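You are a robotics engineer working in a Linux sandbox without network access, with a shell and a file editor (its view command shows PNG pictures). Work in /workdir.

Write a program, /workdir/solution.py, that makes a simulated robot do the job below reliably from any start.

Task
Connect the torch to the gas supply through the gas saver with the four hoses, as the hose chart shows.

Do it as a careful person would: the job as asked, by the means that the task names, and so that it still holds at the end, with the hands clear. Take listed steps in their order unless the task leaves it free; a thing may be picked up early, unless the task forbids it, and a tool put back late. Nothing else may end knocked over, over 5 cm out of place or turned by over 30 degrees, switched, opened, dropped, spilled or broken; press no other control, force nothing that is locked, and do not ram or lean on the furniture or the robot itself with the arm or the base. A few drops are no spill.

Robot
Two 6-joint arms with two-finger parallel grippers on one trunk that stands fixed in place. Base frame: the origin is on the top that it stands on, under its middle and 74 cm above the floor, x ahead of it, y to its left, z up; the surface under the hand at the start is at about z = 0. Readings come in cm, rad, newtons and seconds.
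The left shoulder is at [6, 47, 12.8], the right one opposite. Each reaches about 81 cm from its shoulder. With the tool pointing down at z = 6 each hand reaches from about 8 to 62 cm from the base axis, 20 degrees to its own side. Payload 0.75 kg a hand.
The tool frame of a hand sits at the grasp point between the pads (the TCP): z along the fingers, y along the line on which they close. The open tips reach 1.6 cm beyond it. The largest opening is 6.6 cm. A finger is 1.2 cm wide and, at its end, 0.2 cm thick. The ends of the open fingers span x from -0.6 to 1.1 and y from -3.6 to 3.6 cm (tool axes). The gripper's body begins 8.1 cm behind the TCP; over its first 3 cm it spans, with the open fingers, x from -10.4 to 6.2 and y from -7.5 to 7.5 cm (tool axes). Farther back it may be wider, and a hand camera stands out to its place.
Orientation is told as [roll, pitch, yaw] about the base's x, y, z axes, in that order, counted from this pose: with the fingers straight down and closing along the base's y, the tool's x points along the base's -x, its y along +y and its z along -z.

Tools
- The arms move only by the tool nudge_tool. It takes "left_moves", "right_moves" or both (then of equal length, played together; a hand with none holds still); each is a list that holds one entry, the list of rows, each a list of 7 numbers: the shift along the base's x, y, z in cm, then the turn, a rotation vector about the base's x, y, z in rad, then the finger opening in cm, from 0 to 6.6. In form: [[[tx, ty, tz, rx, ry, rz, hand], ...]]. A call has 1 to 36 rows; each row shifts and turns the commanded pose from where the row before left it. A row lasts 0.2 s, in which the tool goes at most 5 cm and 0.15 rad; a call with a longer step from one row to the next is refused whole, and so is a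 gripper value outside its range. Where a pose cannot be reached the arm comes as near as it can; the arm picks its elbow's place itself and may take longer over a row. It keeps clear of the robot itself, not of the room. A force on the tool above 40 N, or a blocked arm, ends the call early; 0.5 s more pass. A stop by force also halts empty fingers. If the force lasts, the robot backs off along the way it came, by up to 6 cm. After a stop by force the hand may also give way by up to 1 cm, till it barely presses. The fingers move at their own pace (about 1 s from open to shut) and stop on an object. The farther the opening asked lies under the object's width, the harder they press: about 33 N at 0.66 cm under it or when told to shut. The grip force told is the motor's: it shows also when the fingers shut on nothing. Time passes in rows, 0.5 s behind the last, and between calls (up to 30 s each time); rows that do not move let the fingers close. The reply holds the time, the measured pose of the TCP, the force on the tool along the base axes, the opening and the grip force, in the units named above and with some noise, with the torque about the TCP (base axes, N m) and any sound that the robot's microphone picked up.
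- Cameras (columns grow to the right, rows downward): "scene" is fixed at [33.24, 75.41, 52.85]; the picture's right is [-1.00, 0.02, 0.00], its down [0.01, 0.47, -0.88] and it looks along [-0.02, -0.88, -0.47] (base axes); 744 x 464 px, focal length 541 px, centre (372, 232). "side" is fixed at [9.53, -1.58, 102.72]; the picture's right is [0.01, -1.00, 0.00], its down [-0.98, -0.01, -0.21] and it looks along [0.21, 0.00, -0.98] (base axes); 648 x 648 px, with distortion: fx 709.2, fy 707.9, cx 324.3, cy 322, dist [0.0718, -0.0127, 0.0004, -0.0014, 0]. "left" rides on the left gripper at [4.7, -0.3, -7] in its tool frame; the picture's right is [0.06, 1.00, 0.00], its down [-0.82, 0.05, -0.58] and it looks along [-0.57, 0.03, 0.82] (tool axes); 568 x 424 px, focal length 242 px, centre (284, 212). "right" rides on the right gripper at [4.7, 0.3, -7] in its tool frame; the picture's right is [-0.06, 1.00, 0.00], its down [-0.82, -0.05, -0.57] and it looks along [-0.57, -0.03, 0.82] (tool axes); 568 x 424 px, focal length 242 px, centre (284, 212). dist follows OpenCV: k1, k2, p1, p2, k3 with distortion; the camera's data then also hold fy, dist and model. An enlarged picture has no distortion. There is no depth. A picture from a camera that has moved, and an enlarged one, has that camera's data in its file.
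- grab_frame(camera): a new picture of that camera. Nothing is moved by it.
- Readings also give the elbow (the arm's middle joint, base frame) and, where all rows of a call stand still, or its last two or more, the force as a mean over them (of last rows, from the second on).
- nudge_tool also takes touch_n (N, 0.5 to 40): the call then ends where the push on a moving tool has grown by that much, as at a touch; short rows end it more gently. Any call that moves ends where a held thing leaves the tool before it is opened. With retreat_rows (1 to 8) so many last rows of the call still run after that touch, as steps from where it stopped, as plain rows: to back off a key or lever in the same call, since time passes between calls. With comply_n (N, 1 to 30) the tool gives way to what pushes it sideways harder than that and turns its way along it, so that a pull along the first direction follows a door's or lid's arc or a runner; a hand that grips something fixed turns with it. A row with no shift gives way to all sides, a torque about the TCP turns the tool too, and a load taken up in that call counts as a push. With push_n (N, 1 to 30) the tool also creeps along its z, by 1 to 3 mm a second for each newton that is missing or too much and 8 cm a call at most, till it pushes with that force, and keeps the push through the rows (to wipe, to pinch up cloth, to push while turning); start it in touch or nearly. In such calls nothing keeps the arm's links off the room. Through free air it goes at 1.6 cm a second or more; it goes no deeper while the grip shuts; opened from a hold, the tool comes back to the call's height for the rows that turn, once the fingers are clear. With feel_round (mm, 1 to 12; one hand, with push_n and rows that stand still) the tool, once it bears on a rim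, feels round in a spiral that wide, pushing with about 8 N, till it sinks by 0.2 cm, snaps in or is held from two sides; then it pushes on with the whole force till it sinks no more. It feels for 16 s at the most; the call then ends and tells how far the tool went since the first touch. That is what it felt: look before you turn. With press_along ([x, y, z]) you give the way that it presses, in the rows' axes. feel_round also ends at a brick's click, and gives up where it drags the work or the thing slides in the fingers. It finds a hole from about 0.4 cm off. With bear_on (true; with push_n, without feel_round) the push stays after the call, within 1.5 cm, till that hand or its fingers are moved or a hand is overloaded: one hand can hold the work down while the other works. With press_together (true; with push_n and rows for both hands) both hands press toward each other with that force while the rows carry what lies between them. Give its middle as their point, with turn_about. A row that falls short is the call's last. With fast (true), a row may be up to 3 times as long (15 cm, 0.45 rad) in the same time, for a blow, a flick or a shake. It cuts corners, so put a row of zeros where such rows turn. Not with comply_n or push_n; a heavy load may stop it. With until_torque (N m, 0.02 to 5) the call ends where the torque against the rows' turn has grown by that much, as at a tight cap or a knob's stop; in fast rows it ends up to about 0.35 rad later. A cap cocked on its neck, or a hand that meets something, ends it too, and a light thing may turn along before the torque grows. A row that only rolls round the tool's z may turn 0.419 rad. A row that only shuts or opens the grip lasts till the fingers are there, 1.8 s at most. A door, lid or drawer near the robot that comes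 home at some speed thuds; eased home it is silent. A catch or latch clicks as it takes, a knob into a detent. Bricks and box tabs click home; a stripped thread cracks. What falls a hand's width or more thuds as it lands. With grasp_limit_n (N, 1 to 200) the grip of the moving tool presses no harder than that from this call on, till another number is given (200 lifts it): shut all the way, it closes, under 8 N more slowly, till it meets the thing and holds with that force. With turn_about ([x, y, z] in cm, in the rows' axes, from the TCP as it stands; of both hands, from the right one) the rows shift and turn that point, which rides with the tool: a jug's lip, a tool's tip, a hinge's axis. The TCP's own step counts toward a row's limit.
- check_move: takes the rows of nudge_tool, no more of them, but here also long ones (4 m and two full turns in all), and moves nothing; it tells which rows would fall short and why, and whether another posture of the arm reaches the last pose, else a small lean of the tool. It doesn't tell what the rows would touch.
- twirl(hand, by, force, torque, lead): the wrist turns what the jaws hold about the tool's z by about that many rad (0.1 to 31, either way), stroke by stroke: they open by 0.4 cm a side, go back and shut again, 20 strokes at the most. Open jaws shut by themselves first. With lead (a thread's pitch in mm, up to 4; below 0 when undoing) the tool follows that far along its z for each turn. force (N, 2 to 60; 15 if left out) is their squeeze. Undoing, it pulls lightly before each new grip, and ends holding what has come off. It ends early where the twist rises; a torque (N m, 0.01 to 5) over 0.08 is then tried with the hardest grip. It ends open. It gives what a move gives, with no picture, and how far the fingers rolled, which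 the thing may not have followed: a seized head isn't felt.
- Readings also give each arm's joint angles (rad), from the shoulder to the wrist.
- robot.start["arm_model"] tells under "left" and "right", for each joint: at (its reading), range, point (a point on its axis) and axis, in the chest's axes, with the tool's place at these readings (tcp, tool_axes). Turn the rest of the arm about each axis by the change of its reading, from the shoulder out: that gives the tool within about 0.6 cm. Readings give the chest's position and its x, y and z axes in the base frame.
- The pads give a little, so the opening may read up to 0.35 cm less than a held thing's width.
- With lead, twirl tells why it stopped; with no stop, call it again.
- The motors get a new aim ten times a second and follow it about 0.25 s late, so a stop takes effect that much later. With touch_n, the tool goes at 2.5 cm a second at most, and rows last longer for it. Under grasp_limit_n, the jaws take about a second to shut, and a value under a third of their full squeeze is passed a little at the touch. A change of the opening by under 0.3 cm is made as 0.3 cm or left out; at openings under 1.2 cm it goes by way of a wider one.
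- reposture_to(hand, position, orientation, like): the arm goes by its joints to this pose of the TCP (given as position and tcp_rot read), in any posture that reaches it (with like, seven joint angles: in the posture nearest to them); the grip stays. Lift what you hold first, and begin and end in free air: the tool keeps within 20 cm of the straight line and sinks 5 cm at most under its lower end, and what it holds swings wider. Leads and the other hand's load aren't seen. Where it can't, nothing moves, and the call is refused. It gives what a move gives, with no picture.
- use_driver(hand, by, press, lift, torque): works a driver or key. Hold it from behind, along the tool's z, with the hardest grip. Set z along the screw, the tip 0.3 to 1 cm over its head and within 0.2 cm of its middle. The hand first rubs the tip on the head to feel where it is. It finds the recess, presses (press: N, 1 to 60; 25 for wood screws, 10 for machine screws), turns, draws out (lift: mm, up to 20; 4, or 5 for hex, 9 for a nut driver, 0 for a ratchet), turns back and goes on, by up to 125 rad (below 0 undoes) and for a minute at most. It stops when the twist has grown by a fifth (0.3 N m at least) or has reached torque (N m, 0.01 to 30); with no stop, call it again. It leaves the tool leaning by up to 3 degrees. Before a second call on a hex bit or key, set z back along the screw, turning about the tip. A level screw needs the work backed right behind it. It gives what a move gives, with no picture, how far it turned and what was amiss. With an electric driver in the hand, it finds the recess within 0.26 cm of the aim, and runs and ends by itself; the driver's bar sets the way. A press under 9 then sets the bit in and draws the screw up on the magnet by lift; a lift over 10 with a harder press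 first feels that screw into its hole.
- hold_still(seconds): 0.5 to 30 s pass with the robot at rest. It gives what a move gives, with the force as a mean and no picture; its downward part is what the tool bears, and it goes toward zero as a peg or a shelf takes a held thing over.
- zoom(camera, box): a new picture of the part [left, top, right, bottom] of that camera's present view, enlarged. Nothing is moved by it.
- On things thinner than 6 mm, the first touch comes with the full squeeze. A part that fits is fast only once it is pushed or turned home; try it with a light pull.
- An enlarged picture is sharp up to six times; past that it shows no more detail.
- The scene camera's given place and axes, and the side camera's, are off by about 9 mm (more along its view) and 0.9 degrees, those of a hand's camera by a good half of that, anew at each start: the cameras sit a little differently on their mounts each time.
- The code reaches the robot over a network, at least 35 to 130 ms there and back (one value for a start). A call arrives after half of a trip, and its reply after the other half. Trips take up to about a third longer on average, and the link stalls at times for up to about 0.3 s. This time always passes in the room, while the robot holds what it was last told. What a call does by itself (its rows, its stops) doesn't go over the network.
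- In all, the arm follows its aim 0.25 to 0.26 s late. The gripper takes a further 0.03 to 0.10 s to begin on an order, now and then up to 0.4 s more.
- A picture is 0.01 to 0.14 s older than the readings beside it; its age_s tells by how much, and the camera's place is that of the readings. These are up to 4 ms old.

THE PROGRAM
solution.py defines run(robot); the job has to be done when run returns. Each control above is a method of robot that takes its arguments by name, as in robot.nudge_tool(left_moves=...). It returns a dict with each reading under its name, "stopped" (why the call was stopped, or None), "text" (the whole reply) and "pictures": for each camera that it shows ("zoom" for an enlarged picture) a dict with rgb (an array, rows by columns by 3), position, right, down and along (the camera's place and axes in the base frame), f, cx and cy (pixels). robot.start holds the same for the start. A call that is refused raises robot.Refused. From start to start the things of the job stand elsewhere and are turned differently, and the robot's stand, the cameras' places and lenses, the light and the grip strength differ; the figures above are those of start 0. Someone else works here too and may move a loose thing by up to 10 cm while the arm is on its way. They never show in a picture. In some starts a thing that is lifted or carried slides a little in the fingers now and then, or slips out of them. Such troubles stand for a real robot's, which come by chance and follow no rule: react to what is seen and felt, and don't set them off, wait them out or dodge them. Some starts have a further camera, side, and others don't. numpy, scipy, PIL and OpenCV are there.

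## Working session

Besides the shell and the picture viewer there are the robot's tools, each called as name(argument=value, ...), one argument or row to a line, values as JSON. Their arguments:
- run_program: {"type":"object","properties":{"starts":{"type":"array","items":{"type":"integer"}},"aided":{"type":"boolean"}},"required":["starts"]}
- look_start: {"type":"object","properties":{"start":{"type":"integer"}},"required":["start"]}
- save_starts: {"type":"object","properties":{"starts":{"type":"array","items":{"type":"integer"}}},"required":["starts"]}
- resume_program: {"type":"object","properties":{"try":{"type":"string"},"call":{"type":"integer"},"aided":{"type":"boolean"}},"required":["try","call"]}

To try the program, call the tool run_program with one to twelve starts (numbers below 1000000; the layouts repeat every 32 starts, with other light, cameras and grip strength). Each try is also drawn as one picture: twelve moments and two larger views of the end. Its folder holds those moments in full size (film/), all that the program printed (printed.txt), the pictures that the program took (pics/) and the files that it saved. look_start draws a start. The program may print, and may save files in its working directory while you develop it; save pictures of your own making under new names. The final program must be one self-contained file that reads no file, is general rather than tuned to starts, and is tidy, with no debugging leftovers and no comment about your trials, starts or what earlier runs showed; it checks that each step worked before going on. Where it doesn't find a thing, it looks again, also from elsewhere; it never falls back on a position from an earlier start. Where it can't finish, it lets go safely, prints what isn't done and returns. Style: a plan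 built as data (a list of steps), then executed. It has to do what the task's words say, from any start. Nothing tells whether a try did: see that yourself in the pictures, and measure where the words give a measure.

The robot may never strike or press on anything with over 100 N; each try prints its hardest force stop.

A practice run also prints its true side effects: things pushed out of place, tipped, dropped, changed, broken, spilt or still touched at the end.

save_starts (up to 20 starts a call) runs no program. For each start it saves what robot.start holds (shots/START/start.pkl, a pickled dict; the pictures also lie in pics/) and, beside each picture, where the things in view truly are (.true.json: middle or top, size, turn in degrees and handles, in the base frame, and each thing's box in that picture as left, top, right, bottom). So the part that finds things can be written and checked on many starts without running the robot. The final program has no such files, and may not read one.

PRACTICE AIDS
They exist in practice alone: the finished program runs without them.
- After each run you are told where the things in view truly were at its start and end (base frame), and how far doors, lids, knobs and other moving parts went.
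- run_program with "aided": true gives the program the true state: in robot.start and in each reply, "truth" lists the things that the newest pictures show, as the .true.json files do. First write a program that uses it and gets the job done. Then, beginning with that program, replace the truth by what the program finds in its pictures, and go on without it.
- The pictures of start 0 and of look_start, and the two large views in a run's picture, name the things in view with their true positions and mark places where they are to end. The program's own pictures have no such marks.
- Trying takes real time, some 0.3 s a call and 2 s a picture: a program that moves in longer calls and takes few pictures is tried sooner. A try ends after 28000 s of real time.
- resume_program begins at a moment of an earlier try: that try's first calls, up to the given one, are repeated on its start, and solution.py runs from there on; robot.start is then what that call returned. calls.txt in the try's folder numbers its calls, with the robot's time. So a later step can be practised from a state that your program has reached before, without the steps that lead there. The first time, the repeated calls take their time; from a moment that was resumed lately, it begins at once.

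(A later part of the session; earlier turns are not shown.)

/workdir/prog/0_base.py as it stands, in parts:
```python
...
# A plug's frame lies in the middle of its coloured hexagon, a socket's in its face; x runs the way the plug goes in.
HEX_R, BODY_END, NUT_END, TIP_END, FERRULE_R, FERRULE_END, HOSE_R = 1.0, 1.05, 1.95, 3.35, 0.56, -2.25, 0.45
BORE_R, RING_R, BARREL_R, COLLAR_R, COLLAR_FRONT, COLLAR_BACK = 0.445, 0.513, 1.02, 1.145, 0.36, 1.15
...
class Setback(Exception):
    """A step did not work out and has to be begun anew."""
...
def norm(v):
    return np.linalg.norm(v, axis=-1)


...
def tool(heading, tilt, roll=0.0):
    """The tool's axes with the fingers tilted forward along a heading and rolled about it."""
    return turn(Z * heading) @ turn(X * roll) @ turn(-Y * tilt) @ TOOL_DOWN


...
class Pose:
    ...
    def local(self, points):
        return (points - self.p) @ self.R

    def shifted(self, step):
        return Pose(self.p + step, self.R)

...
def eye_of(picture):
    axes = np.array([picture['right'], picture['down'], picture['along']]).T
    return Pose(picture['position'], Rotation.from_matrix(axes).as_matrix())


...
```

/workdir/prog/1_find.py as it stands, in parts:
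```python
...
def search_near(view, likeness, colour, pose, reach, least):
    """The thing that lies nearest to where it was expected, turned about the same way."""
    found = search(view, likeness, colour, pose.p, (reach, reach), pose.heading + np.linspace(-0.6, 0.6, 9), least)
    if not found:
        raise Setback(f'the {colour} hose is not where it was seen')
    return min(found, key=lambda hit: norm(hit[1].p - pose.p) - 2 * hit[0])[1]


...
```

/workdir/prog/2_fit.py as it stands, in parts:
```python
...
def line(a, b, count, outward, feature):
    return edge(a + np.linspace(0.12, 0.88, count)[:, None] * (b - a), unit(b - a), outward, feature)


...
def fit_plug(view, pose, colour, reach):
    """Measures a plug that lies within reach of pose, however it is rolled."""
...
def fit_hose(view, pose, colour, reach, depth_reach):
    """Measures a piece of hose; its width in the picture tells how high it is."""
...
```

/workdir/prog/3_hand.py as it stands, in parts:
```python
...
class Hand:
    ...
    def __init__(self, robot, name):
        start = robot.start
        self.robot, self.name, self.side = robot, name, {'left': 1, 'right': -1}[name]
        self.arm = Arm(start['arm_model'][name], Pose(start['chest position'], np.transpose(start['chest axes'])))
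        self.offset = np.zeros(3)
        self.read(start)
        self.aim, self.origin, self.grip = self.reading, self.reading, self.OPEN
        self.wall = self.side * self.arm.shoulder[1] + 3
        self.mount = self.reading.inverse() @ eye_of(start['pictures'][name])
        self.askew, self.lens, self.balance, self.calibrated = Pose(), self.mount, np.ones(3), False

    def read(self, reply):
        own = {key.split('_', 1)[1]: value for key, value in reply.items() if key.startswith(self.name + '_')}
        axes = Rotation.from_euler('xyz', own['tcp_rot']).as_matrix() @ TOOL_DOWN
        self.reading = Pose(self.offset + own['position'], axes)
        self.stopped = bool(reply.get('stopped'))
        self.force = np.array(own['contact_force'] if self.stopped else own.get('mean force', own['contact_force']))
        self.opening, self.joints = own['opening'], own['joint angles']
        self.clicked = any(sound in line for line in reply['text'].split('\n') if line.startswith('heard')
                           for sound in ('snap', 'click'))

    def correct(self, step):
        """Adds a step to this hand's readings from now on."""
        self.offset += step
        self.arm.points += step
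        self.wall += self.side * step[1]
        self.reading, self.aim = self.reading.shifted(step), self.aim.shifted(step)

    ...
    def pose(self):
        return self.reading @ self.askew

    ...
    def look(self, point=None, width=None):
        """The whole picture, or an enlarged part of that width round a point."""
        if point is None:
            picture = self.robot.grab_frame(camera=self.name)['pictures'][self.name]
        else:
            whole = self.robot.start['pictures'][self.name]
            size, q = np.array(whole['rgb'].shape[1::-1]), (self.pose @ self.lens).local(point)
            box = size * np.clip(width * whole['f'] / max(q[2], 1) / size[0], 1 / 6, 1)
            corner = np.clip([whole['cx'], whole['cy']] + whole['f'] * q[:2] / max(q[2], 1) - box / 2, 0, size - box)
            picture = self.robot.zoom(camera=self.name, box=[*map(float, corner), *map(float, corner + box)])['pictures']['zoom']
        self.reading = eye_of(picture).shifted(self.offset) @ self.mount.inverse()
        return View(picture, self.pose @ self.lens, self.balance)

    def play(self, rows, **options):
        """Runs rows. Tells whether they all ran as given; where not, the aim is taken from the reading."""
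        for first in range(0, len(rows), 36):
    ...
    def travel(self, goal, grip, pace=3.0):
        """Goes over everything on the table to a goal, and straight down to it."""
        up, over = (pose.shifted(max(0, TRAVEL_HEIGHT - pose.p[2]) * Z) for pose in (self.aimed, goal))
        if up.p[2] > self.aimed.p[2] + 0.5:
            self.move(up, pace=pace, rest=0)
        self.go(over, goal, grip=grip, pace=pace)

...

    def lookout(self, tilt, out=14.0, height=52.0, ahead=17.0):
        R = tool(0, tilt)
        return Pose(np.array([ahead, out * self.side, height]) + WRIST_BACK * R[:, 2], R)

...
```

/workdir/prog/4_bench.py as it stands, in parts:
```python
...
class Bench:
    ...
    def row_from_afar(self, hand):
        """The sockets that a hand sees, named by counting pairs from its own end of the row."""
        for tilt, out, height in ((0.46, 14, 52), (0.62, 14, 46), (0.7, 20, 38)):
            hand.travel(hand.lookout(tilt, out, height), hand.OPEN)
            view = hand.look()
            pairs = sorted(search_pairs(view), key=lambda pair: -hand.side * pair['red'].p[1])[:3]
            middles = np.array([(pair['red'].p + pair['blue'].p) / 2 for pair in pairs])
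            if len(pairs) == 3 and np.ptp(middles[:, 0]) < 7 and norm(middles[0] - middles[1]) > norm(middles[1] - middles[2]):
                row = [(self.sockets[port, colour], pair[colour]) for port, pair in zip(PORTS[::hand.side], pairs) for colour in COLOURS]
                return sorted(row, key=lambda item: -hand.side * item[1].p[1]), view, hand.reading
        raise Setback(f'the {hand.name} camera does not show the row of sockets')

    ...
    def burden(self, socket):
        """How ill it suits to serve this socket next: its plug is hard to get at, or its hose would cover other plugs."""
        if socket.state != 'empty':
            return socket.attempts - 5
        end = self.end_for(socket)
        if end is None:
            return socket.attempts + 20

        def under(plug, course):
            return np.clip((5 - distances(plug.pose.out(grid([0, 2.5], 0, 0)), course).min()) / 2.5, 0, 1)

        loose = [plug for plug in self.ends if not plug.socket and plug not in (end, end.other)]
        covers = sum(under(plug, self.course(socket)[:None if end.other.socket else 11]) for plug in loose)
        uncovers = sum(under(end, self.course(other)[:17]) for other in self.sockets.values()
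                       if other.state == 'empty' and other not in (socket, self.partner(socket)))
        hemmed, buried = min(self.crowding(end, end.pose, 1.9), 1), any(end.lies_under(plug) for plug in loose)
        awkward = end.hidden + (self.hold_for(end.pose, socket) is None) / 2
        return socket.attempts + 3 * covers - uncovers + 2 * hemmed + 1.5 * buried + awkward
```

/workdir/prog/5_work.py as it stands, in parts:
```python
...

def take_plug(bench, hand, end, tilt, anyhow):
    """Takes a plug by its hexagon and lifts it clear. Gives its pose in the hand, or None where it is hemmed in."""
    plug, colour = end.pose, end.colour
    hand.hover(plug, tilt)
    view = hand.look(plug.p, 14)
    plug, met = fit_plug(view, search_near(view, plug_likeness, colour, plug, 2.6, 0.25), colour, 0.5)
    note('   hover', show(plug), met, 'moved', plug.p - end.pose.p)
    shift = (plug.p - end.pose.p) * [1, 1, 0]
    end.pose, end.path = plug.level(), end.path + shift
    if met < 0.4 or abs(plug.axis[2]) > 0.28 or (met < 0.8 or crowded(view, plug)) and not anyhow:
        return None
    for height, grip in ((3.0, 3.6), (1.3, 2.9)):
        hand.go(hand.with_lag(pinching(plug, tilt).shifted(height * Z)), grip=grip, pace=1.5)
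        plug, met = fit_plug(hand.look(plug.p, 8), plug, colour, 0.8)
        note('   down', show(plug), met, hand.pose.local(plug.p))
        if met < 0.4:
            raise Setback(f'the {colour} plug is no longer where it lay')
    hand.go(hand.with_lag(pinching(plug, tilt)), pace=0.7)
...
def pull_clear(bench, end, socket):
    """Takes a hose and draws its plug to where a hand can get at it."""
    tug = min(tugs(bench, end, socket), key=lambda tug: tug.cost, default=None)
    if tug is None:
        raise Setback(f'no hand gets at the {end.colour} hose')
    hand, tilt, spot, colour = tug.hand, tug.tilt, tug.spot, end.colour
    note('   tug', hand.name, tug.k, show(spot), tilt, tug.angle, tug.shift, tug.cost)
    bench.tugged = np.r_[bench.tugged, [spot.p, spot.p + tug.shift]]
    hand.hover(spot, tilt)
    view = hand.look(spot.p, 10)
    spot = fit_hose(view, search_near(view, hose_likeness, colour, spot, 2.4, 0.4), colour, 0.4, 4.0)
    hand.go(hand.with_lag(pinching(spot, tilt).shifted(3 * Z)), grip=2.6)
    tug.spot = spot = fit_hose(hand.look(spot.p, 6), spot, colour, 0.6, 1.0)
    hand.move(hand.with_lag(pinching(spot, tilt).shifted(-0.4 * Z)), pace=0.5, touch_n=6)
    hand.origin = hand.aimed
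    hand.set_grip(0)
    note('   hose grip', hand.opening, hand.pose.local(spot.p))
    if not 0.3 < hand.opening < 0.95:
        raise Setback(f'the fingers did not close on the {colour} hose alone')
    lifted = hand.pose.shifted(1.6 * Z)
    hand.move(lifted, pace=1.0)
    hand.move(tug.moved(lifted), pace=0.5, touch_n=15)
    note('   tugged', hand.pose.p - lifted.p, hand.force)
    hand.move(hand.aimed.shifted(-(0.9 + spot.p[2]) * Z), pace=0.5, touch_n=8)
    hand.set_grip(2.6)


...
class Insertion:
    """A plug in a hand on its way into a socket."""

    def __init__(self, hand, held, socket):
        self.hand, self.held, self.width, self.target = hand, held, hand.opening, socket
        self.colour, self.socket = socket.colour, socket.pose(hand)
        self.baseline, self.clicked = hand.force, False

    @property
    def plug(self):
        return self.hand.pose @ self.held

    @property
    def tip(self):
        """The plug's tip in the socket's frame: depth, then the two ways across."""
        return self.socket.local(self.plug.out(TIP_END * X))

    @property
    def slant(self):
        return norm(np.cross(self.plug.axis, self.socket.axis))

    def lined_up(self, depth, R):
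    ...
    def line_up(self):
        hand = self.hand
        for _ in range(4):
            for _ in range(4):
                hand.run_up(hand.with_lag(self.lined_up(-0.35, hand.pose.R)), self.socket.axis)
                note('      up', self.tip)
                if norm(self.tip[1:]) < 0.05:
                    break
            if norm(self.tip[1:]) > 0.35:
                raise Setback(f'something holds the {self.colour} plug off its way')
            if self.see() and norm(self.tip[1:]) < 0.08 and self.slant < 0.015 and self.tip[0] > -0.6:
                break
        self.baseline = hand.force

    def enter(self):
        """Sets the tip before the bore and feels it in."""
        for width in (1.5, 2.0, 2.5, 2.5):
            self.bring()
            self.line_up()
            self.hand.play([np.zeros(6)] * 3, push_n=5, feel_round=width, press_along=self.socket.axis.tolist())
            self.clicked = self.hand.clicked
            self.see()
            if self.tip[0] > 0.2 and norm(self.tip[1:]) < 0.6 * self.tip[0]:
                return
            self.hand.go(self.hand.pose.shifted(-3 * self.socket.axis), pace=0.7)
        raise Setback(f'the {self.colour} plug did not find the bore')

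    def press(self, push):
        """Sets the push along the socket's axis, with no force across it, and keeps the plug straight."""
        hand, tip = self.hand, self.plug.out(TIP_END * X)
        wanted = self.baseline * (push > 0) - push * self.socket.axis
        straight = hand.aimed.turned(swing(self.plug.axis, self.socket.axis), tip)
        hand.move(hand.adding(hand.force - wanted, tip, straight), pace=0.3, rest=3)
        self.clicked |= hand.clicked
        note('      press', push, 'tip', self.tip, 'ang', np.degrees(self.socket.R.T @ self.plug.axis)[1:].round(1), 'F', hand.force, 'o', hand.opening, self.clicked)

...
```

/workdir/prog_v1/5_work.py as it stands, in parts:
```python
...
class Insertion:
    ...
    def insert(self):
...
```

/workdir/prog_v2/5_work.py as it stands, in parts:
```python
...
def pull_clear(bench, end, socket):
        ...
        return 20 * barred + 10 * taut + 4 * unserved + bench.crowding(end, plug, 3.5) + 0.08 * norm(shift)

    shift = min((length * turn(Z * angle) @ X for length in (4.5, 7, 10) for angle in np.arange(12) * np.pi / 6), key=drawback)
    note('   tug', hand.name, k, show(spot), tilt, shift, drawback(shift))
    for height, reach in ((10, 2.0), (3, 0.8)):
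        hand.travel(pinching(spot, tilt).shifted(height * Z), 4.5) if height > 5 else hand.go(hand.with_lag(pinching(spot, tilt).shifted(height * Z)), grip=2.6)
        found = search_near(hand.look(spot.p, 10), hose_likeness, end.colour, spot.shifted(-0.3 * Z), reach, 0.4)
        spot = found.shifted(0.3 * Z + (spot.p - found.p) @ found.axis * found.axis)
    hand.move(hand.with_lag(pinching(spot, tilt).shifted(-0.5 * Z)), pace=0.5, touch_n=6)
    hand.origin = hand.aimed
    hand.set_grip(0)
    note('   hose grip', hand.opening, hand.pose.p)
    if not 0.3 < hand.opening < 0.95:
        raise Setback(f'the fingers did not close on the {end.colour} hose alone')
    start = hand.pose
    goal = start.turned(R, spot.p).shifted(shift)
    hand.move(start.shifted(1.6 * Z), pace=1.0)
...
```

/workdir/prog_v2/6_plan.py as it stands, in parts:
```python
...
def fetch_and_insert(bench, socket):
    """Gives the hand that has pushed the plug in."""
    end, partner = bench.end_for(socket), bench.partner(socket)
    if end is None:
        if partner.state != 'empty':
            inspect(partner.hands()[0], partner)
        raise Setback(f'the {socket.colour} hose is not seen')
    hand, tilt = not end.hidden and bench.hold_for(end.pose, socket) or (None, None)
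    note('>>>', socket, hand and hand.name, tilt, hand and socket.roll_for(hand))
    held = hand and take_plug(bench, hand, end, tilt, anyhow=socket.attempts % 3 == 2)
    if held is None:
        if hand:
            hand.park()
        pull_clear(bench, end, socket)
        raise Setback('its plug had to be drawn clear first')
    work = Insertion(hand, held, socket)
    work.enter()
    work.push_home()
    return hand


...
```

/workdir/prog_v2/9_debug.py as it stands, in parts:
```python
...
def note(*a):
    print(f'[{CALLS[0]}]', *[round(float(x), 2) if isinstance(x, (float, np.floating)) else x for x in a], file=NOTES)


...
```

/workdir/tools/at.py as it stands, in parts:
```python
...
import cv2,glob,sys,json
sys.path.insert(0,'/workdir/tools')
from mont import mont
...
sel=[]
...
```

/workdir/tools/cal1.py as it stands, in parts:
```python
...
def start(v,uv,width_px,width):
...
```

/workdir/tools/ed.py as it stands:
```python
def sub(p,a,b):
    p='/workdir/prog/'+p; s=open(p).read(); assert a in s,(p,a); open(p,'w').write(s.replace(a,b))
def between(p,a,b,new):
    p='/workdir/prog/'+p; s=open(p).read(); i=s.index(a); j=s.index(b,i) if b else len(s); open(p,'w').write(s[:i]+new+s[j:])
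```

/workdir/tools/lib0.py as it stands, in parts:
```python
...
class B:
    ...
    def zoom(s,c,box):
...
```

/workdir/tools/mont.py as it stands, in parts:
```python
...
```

View /workdir/v/b.jpg

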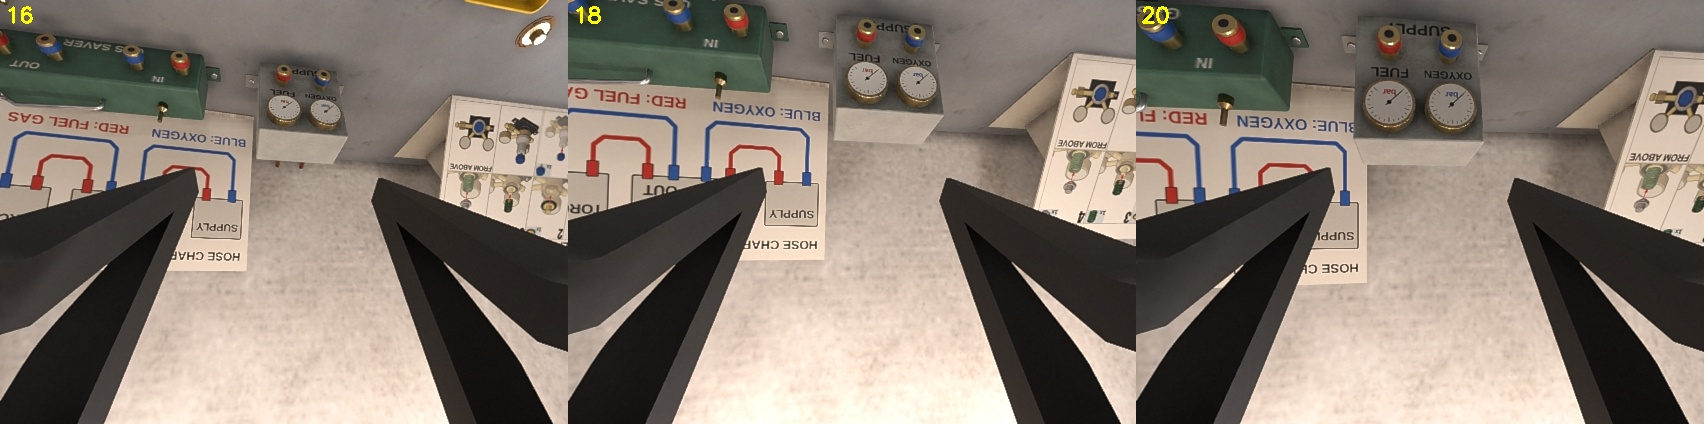

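View /workdir/v/a.jpg

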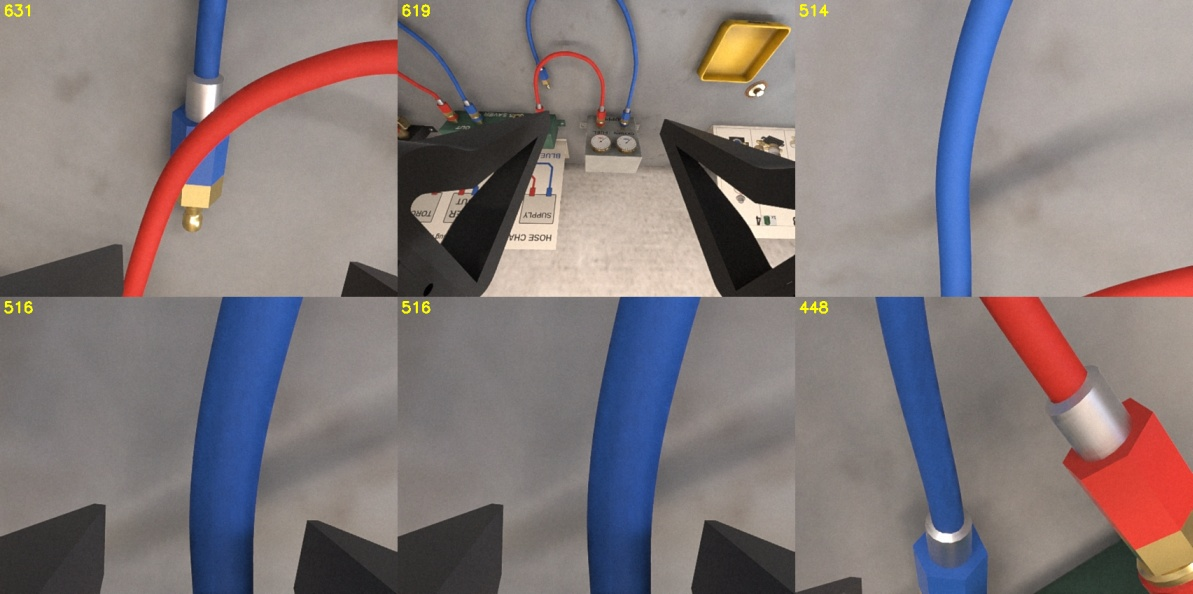

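```bash
cd /workdir; cat > /tmp/e4.py <<'E'
import sys; sys.path.insert(0,'/workdir/tools')
from ed import sub, between
W='5_work.py'
sub('0_base.py','0.56, -2.25, 0.45','0.56, -2.25, 0.4')
sub(W,"spot, colour, 0.6, 1.0)","spot, colour, 0.6, 2.0)")
sub(W,"hand.opening < 0.95","hand.opening < 1.1")
sub(W,"shifted(-0.4 * Z)), pace=0.5, touch_n=6","shifted(-0.5 * Z)), pace=0.5, touch_n=6")
sub('3_hand.py','''    def lookout(self, tilt, out=14.0, height=52.0, ahead=17.0):
        R = tool(0, tilt)''','''    def lookout(self, tilt, out=14.0, height=52.0, ahead=17.0, inward=0.0):
        R = tool(-self.side * inward, tilt)''')
sub('4_bench.py','''        for tilt, out, height in ((0.46, 14, 52), (0.62, 14, 46), (0.7, 20, 38)):
            hand.travel(hand.lookout(tilt, out, height), hand.OPEN)''','''        for tilt, inward, height in ((0.46, 0, 52), (0.46, 0.3, 52), (0.62, 0.15, 48), (0.36, 0.15, 52), (0.5, -0.25, 52)):
            hand.travel(hand.lookout(tilt, height=height, inward=inward), hand.OPEN)''')
sub('1_find.py','''    """The thing that lies nearest to where it was expected, turned about the same way."""''','''    """The thing that lies nearest to where it was expected, turned about the same way, or None."""''')
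sub('1_find.py','''    if not found:
        raise Setback(f'the {colour} hose is not where it was seen')
    return min(found, key=lambda hit: norm(hit[1].p - pose.p) - 2 * hit[0])[1]''','''    return min(found, key=lambda hit: norm(hit[1].p - pose.p) - 2 * hit[0], default=(0, None))[1]''')
sub(W,'''def take_plug(bench, hand, end, tilt, anyhow):''','''def take_plug(bench, hand, end, tilt, attempts):''')
sub(W,'''    plug, met = fit_plug(view, search_near(view, plug_likeness, colour, plug, 2.6, 0.25), colour, 0.5)
''','''    found = search_near(view, plug_likeness, colour, plug, 2.6, 0.25)
    if found is None and attempts % 2 == 0:
        raise Setback(f'the {colour} plug is not where it was seen')
    if found is None:
        return None
    plug, met = fit_plug(view, found, colour, 0.5)
''')
sub(W,"and not anyhow:","and attempts % 3 != 2:")
sub('6_plan.py',"anyhow=socket.attempts % 3 == 2","socket.attempts")
sub(W,'''    spot = fit_hose(view, search_near(view, hose_likeness, colour, spot, 2.4, 0.4), colour, 0.4, 4.0)
''','''    found = search_near(view, hose_likeness, colour, spot, 2.4, 0.4)
    if found is None:
        raise Setback(f'the {colour} hose does not lie free where it was seen')
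    spot = fit_hose(view, found, colour, 0.4, 4.0)
''')
E
python /tmp/e4.py; ./build.sh; grep -n "snap\|click" runs/022_start26/notes.txt | cut -c1-120; grep -B12 -A3 "RESULT.*False" runs/022_start26/notes.txt | cut -c1-170; grep -B3 -A22 "went since" runs/022_start22/notes.txt | grep -A1 "went since" | cut -c1-150
```

```text
1401 solution.py
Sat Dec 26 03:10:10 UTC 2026
90:[129]       * 137.8 ['heard: snap']
179:[242]       * 293.0 ['heard: snap']
218:[295]       * 372.1 ['heard: snap']
260:[349]       * 454.0 ['heard: snap']
314:[429]       * 566.5 ['heard: snap']
360:[487]       * 652.7 ['heard: snap']
400:[539]       * 741.1 ['heard: snap']
[176]    see tip [ 0.94 -0.01 -0.01] ang [-0.5  0.3] met 0.76 held [0.37 0.01 0.92] tilt 0.29 o 1.86 F [-12.28   3.12  -5.46]
[177]       press 14 tip [0.98 0.   0.02] ang [-0.8  0.3] F [-16.62   4.91  -3.94] o 1.86 False
[178]       press 18 tip [ 1.28 -0.05  0.02] ang [-0.8  0.3] F [-20.98   4.67   0.28] o 1.86 False
[179]       socket [44.05 14.2   4.3 ] [0.  0.8 0.3] 0.85
[179]    see tip [ 1.23 -0.02  0.03] ang [-0.8  0.3] met 0.8 held [0.37 0.01 0.92] tilt 0.29 o 1.86 F [-20.98   4.67   0.28]
[180]       press 21 tip [ 1.32 -0.02  0.04] ang [-0.1  0.3] F [-23.04   2.48  -2.41] o 1.86 False
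[181]       press 24 tip [ 1.32 -0.03  0.05] ang [ 0.2 -0. ] F [-29.09   5.61   0.36] o 1.86 False
[182]       socket [44.01 14.15  4.32] [0.  0.8 0.3] 0.8
[182]    see tip [ 1.35 -0.02  0.04] ang [-0.1 -0.2] met 0.7 held [0.38 0.01 0.92] tilt 0.28 o 1.86 F [-29.09   5.61   0.36]
[183]       press 27 tip [1.34 0.   0.05] ang [ 0.1 -0.2] F [-28.47   2.28   1.94] o 1.86 False
[184]       press 30 tip [ 1.72 -0.02  0.15] ang [-0.   0.8] F [-29.14   4.    -3.06] o 1.86 False
[185]       press 0 tip [1.76 0.17 0.09] ang [ 0.5 -0.2] F [ 4.43 -7.79  4.22] o 1.86 False
[185] RESULT the red socket of the gas saver IN False [1.76 0.17 0.09]
[189]    inspect the red socket of the gas saver IN 0.76 [ 0.13 -0.   -0.01]
[189]       socket [43.86 14.26  4.3 ] [0.  0.8 0.3] 1.0
[189]    DEPTH 1.4 [-0.    0.02  0.  ] [ 0.01  0.02 -0.01]
[114]       * 122.1 ['the right tool went since the first touch: [0.66, -0.01, -0.01]', 'stopped in row 3 (right hand): it sank and bears again, or is
[115]       socket [ 48.37 -27.77   4.36] [ 0.   0.5 -0.3] 0.92
--
[185]       * 230.1 ['the left tool went since the first touch: [0.22, 0.25, 0.19]']
[186]       socket [48.8  28.31  4.71] [-0.   0.2 -1. ] 0.86
--
[198]       * 246.2 ['the left tool went since the first touch: [0.84, 0.01, -0.04]', 'stopped in row 3 (left hand): it sank and bears again, or is he
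[199]       socket [48.75 28.26  4.62] [ 0.   0.3 -1. ] 0.95
--
[260]       * 333.9 ['the left tool went since the first touch: [0.59, -0.02, -0.02]', 'stopped in row 3 (left hand): it sank and bears again, or is h
[261]       socket [48.86 34.31  4.59] [-0.   0.2 -1. ] 0.93
--
[316]       * 408.7 ['the right tool went since the first touch: [0.63, -0.03, 0.0]', 'stopped in row 3 (right hand): it sank and bears again, or is h
[317]       socket [48.38 -8.37  4.44] [-0.   0.4 -0.3] 0.91
--
[367]       * 490.9 ['the right tool went since the first touch: [0.82, -0.01, -0.1]', 'stopped in row 3 (right hand): it sank and bears again, or is 
[368]       socket [48.46 -2.32  4.34] [ 0.   0.5 -0.1] 0.94
--
[421]       * 579.8 ['the right tool went since the first touch: [0.66, -0.01, -0.02]', 'stopped in row 3 (right hand): it sank and bears again, or is
[422]       socket [ 48.42 -22.81   4.38] [ 0.   0.5 -0.2] 0.9
--
[490]       * 685.5 ['the left tool went since the first touch: [0.87, 0.03, 0.02]', 'stopped in row 3 (left hand): it sank and bears again, or is hel
[491]       socket [48.67 13.67  4.65] [-0.  0. -1.] 0.87
--
[544]       * 766.0 ['the left tool went since the first touch: [0.79, 0.01, -0.18]', 'stopped in row 3 (left hand): it sank and bears again, or is he
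[545]       socket [48.71  7.68  4.64] [-0.  -0.  -0.9] 0.93
```

```bash
cd /workdir; awk -F'[][]' '$2>=160 && $2<=200' runs/022_start22/notes.txt | cut -c1-170 | grep -v "socket \[" | head -50; python tools/at.py 22.22 184,186,197 3 0.7
```

```text
[160]    see tip [-3.43  0.49  0.03] ang [-0.6 -0.2] met 0.78 held [0.28 0.03 0.89] tilt 0.29 o 1.85 F [-0.5 -0.7  2.5]
[162]    see tip [-2.4   0.21 -0.55] ang [ 0.2 -0.1] met 0.8 held [0.28 0.03 0.89] tilt 0.29 o 1.85 F [-3.   2.3 -0.5]
[164]    see tip [-2.1  -0.16  0.08] ang [-0.1 -0.1] met 0.83 held [0.27 0.03 0.89] tilt 0.29 o 1.85 F [-3.9  2.5  0.2]
[165]       up [-0.4  -0.07  0.02]
[166]       up [-0.41  0.11 -0.08]
[167]       up [-0.41 -0.04  0.07]
[168]       up [-0.41 -0.02 -0.09]
[169]    see tip [-0.39 -0.07 -0.09] ang [-0.1 -0.1] met 0.75 held [0.27 0.03 0.89] tilt 0.29 o 1.85 F [-1.9  0.5  0.1]
[170]       up [-0.31 -0.04 -0.05]
[171]       up [-0.29  0.07  0.03]
[172]       up [-0.42 -0.08 -0.05]
[173]       up [-0.32  0.03  0.13]
[174]    see tip [-0.28  0.03  0.08] ang [0.1 0.1] met 0.76 held [0.27 0.03 0.9 ] tilt 0.29 o 1.85 F [-4.   2.2  0.1]
[175]       up [-0.42 -0.03  0.05]
[176]       up [-0.41 -0.09 -0.13]
[177]       up [-0.42  0.28 -0.  ]
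[178]       up [-0.23 -0.11  0.08]
[179]    see tip [-0.22 -0.14  0.08] ang [-0.2  0. ] met 0.73 held [0.27 0.03 0.9 ] tilt 0.29 o 1.85 F [-4.4  1.6 -0.9]
[180]       up [-0.38  0.03 -0.05]
[181]       up [-0.33  0.    0.05]
[182]       up [-0.42 -0.08  0.05]
[183]       up [-0.3  -0.14 -0.07]
[184]    see tip [-0.27 -0.16 -0.05] ang [ 0.  -0.1] met 0.75 held [0.27 0.03 0.89] tilt 0.29 o 1.85 F [-4.   2.1 -0.7]
[185]       * 230.1 ['the left tool went since the first touch: [0.22, 0.25, 0.19]']
[186]    see tip [ 0.01 -0.04  0.02] ang [-0.2  0.6] met 0.72 held [0.29 0.04 0.88] tilt 0.27 o 1.85 F [-9.28  1.33 -0.12]
[191]    see tip [-2.41 -0.05  0.72] ang [0.3 0.5] met 0.78 held [0.29 0.03 0.89] tilt 0.28 o 1.85 F [ 1.  -0.9  1.4]
[193]    see tip [-2.65  0.37 -0.3 ] ang [-0.3 -0.1] met 0.78 held [0.3  0.03 0.88] tilt 0.27 o 1.85 F [-3.2  1.7 -0.1]
[195]    see tip [-2.2  -0.11 -0.15] ang [ 0.2 -0.1] met 0.78 held [0.3  0.03 0.89] tilt 0.27 o 1.85 F [-4.4  1.9 -0.1]
[196]       up [-0.41 -0.03 -0.03]
[197]    see tip [-0.35 -0.07 -0.03] ang [0.1 0.1] met 0.73 held [0.3  0.03 0.89] tilt 0.27 o 1.85 F [-3.8  2.  -0.5]
[198]       * 246.2 ['the left tool went since the first touch: [0.84, 0.01, -0.04]', 'stopped in row 3 (left hand): it sank and bears again, or is held from two sides; t
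[199]    see tip [ 0.78 -0.01  0.03] ang [0.6 0.6] met 0.67 held [0.3  0.03 0.88] tilt 0.25 o 1.85 F [0.1 0.4 1.6]
[200]       press 2 tip [0.75 0.   0.03] ang [-0.5  0.3] F [-7.63  2.82 -3.29] o 1.85 False
[(184, '213_zoom.png'), (186, '216_zoom.png'), (197, '227_zoom.png')]
```

View /workdir/v/a.jpg

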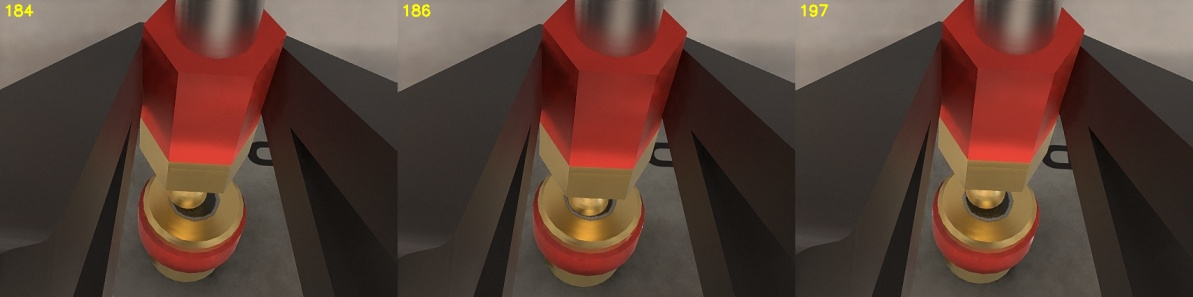

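```bash
cd /workdir; cat > /tmp/e5.py <<'E'
import sys; sys.path.insert(0,'/workdir/tools')
from ed import sub, between
W='5_work.py'
sub(W,'''            for _ in range(4):
                hand.run_up''','''            for _ in range(7):
                hand.run_up''')
sub(W,"if norm(self.tip[1:]) < 0.05:","if norm(self.tip[1:]) < 0.06:")
between('3_hand.py',"        self.clicked = any(sound","\n    def correct",'''        self.listen(reply)

    def listen(self, reply):
        self.clicks += sum(line.startswith('heard') and ('snap' in line or 'click' in line) for line in reply['text'].split('\\n'))
''')
sub('3_hand.py',"self.offset = np.zeros(3)","self.offset, self.clicks = np.zeros(3), 0")
between('3_hand.py',"        if point is None:\n            picture","        self.reading = eye_of(picture)",'''        if point is None:
            reply = self.robot.grab_frame(camera=self.name)
        else:
            whole = self.robot.start['pictures'][self.name]
            size, q = np.array(whole['rgb'].shape[1::-1]), (self.pose @ self.lens).local(point)
            scale = whole['f'] / max(q[2], 1)
            box = size * np.clip(width * scale / size[0], 1 / 6, 1)
            corner = np.clip([whole['cx'], whole['cy']] + scale * q[:2] - box / 2, 0, size - box)
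            reply = self.robot.zoom(camera=self.name, box=np.r_[corner, corner + box].tolist())
        picture = reply['pictures'][self.name if point is None else 'zoom']
        self.listen(reply)
        if 'heard' in reply['text']: note('HEARD IN LOOK', reply['text'][:300])  #dbg
''')
sub(W,"self.baseline, self.clicked = hand.force, False","self.baseline, self.clicks = hand.force, hand.clicks")
sub(W,'''    @property
    def slant(self):''','''    @property
    def clicked(self):
        return self.hand.clicks > self.clicks

    @property
    def slant(self):''')
sub(W,'''            self.clicked = self.hand.clicked
''','')
sub(W,'''        self.clicked |= hand.clicked
''','')
sub(W,'''        self.baseline = hand.force

''','''        self.baseline, self.clicks = hand.force, hand.clicks

''')
E
python /tmp/e5.py; ./build.sh; python tools/t6.py | tail -2
```

```text
1409 solution.py
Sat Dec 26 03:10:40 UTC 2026
left 7 [20.35 13.46  1.31] [  0.    0.  -36.9] 0.3 0 [ 2.25 -3.9   0.  ] 6.49
left 7 [20.35 13.46  1.31] [  0.    0.  -36.9] 0.3 0 [ 3.9  -2.25  0.  ] 6.49
```

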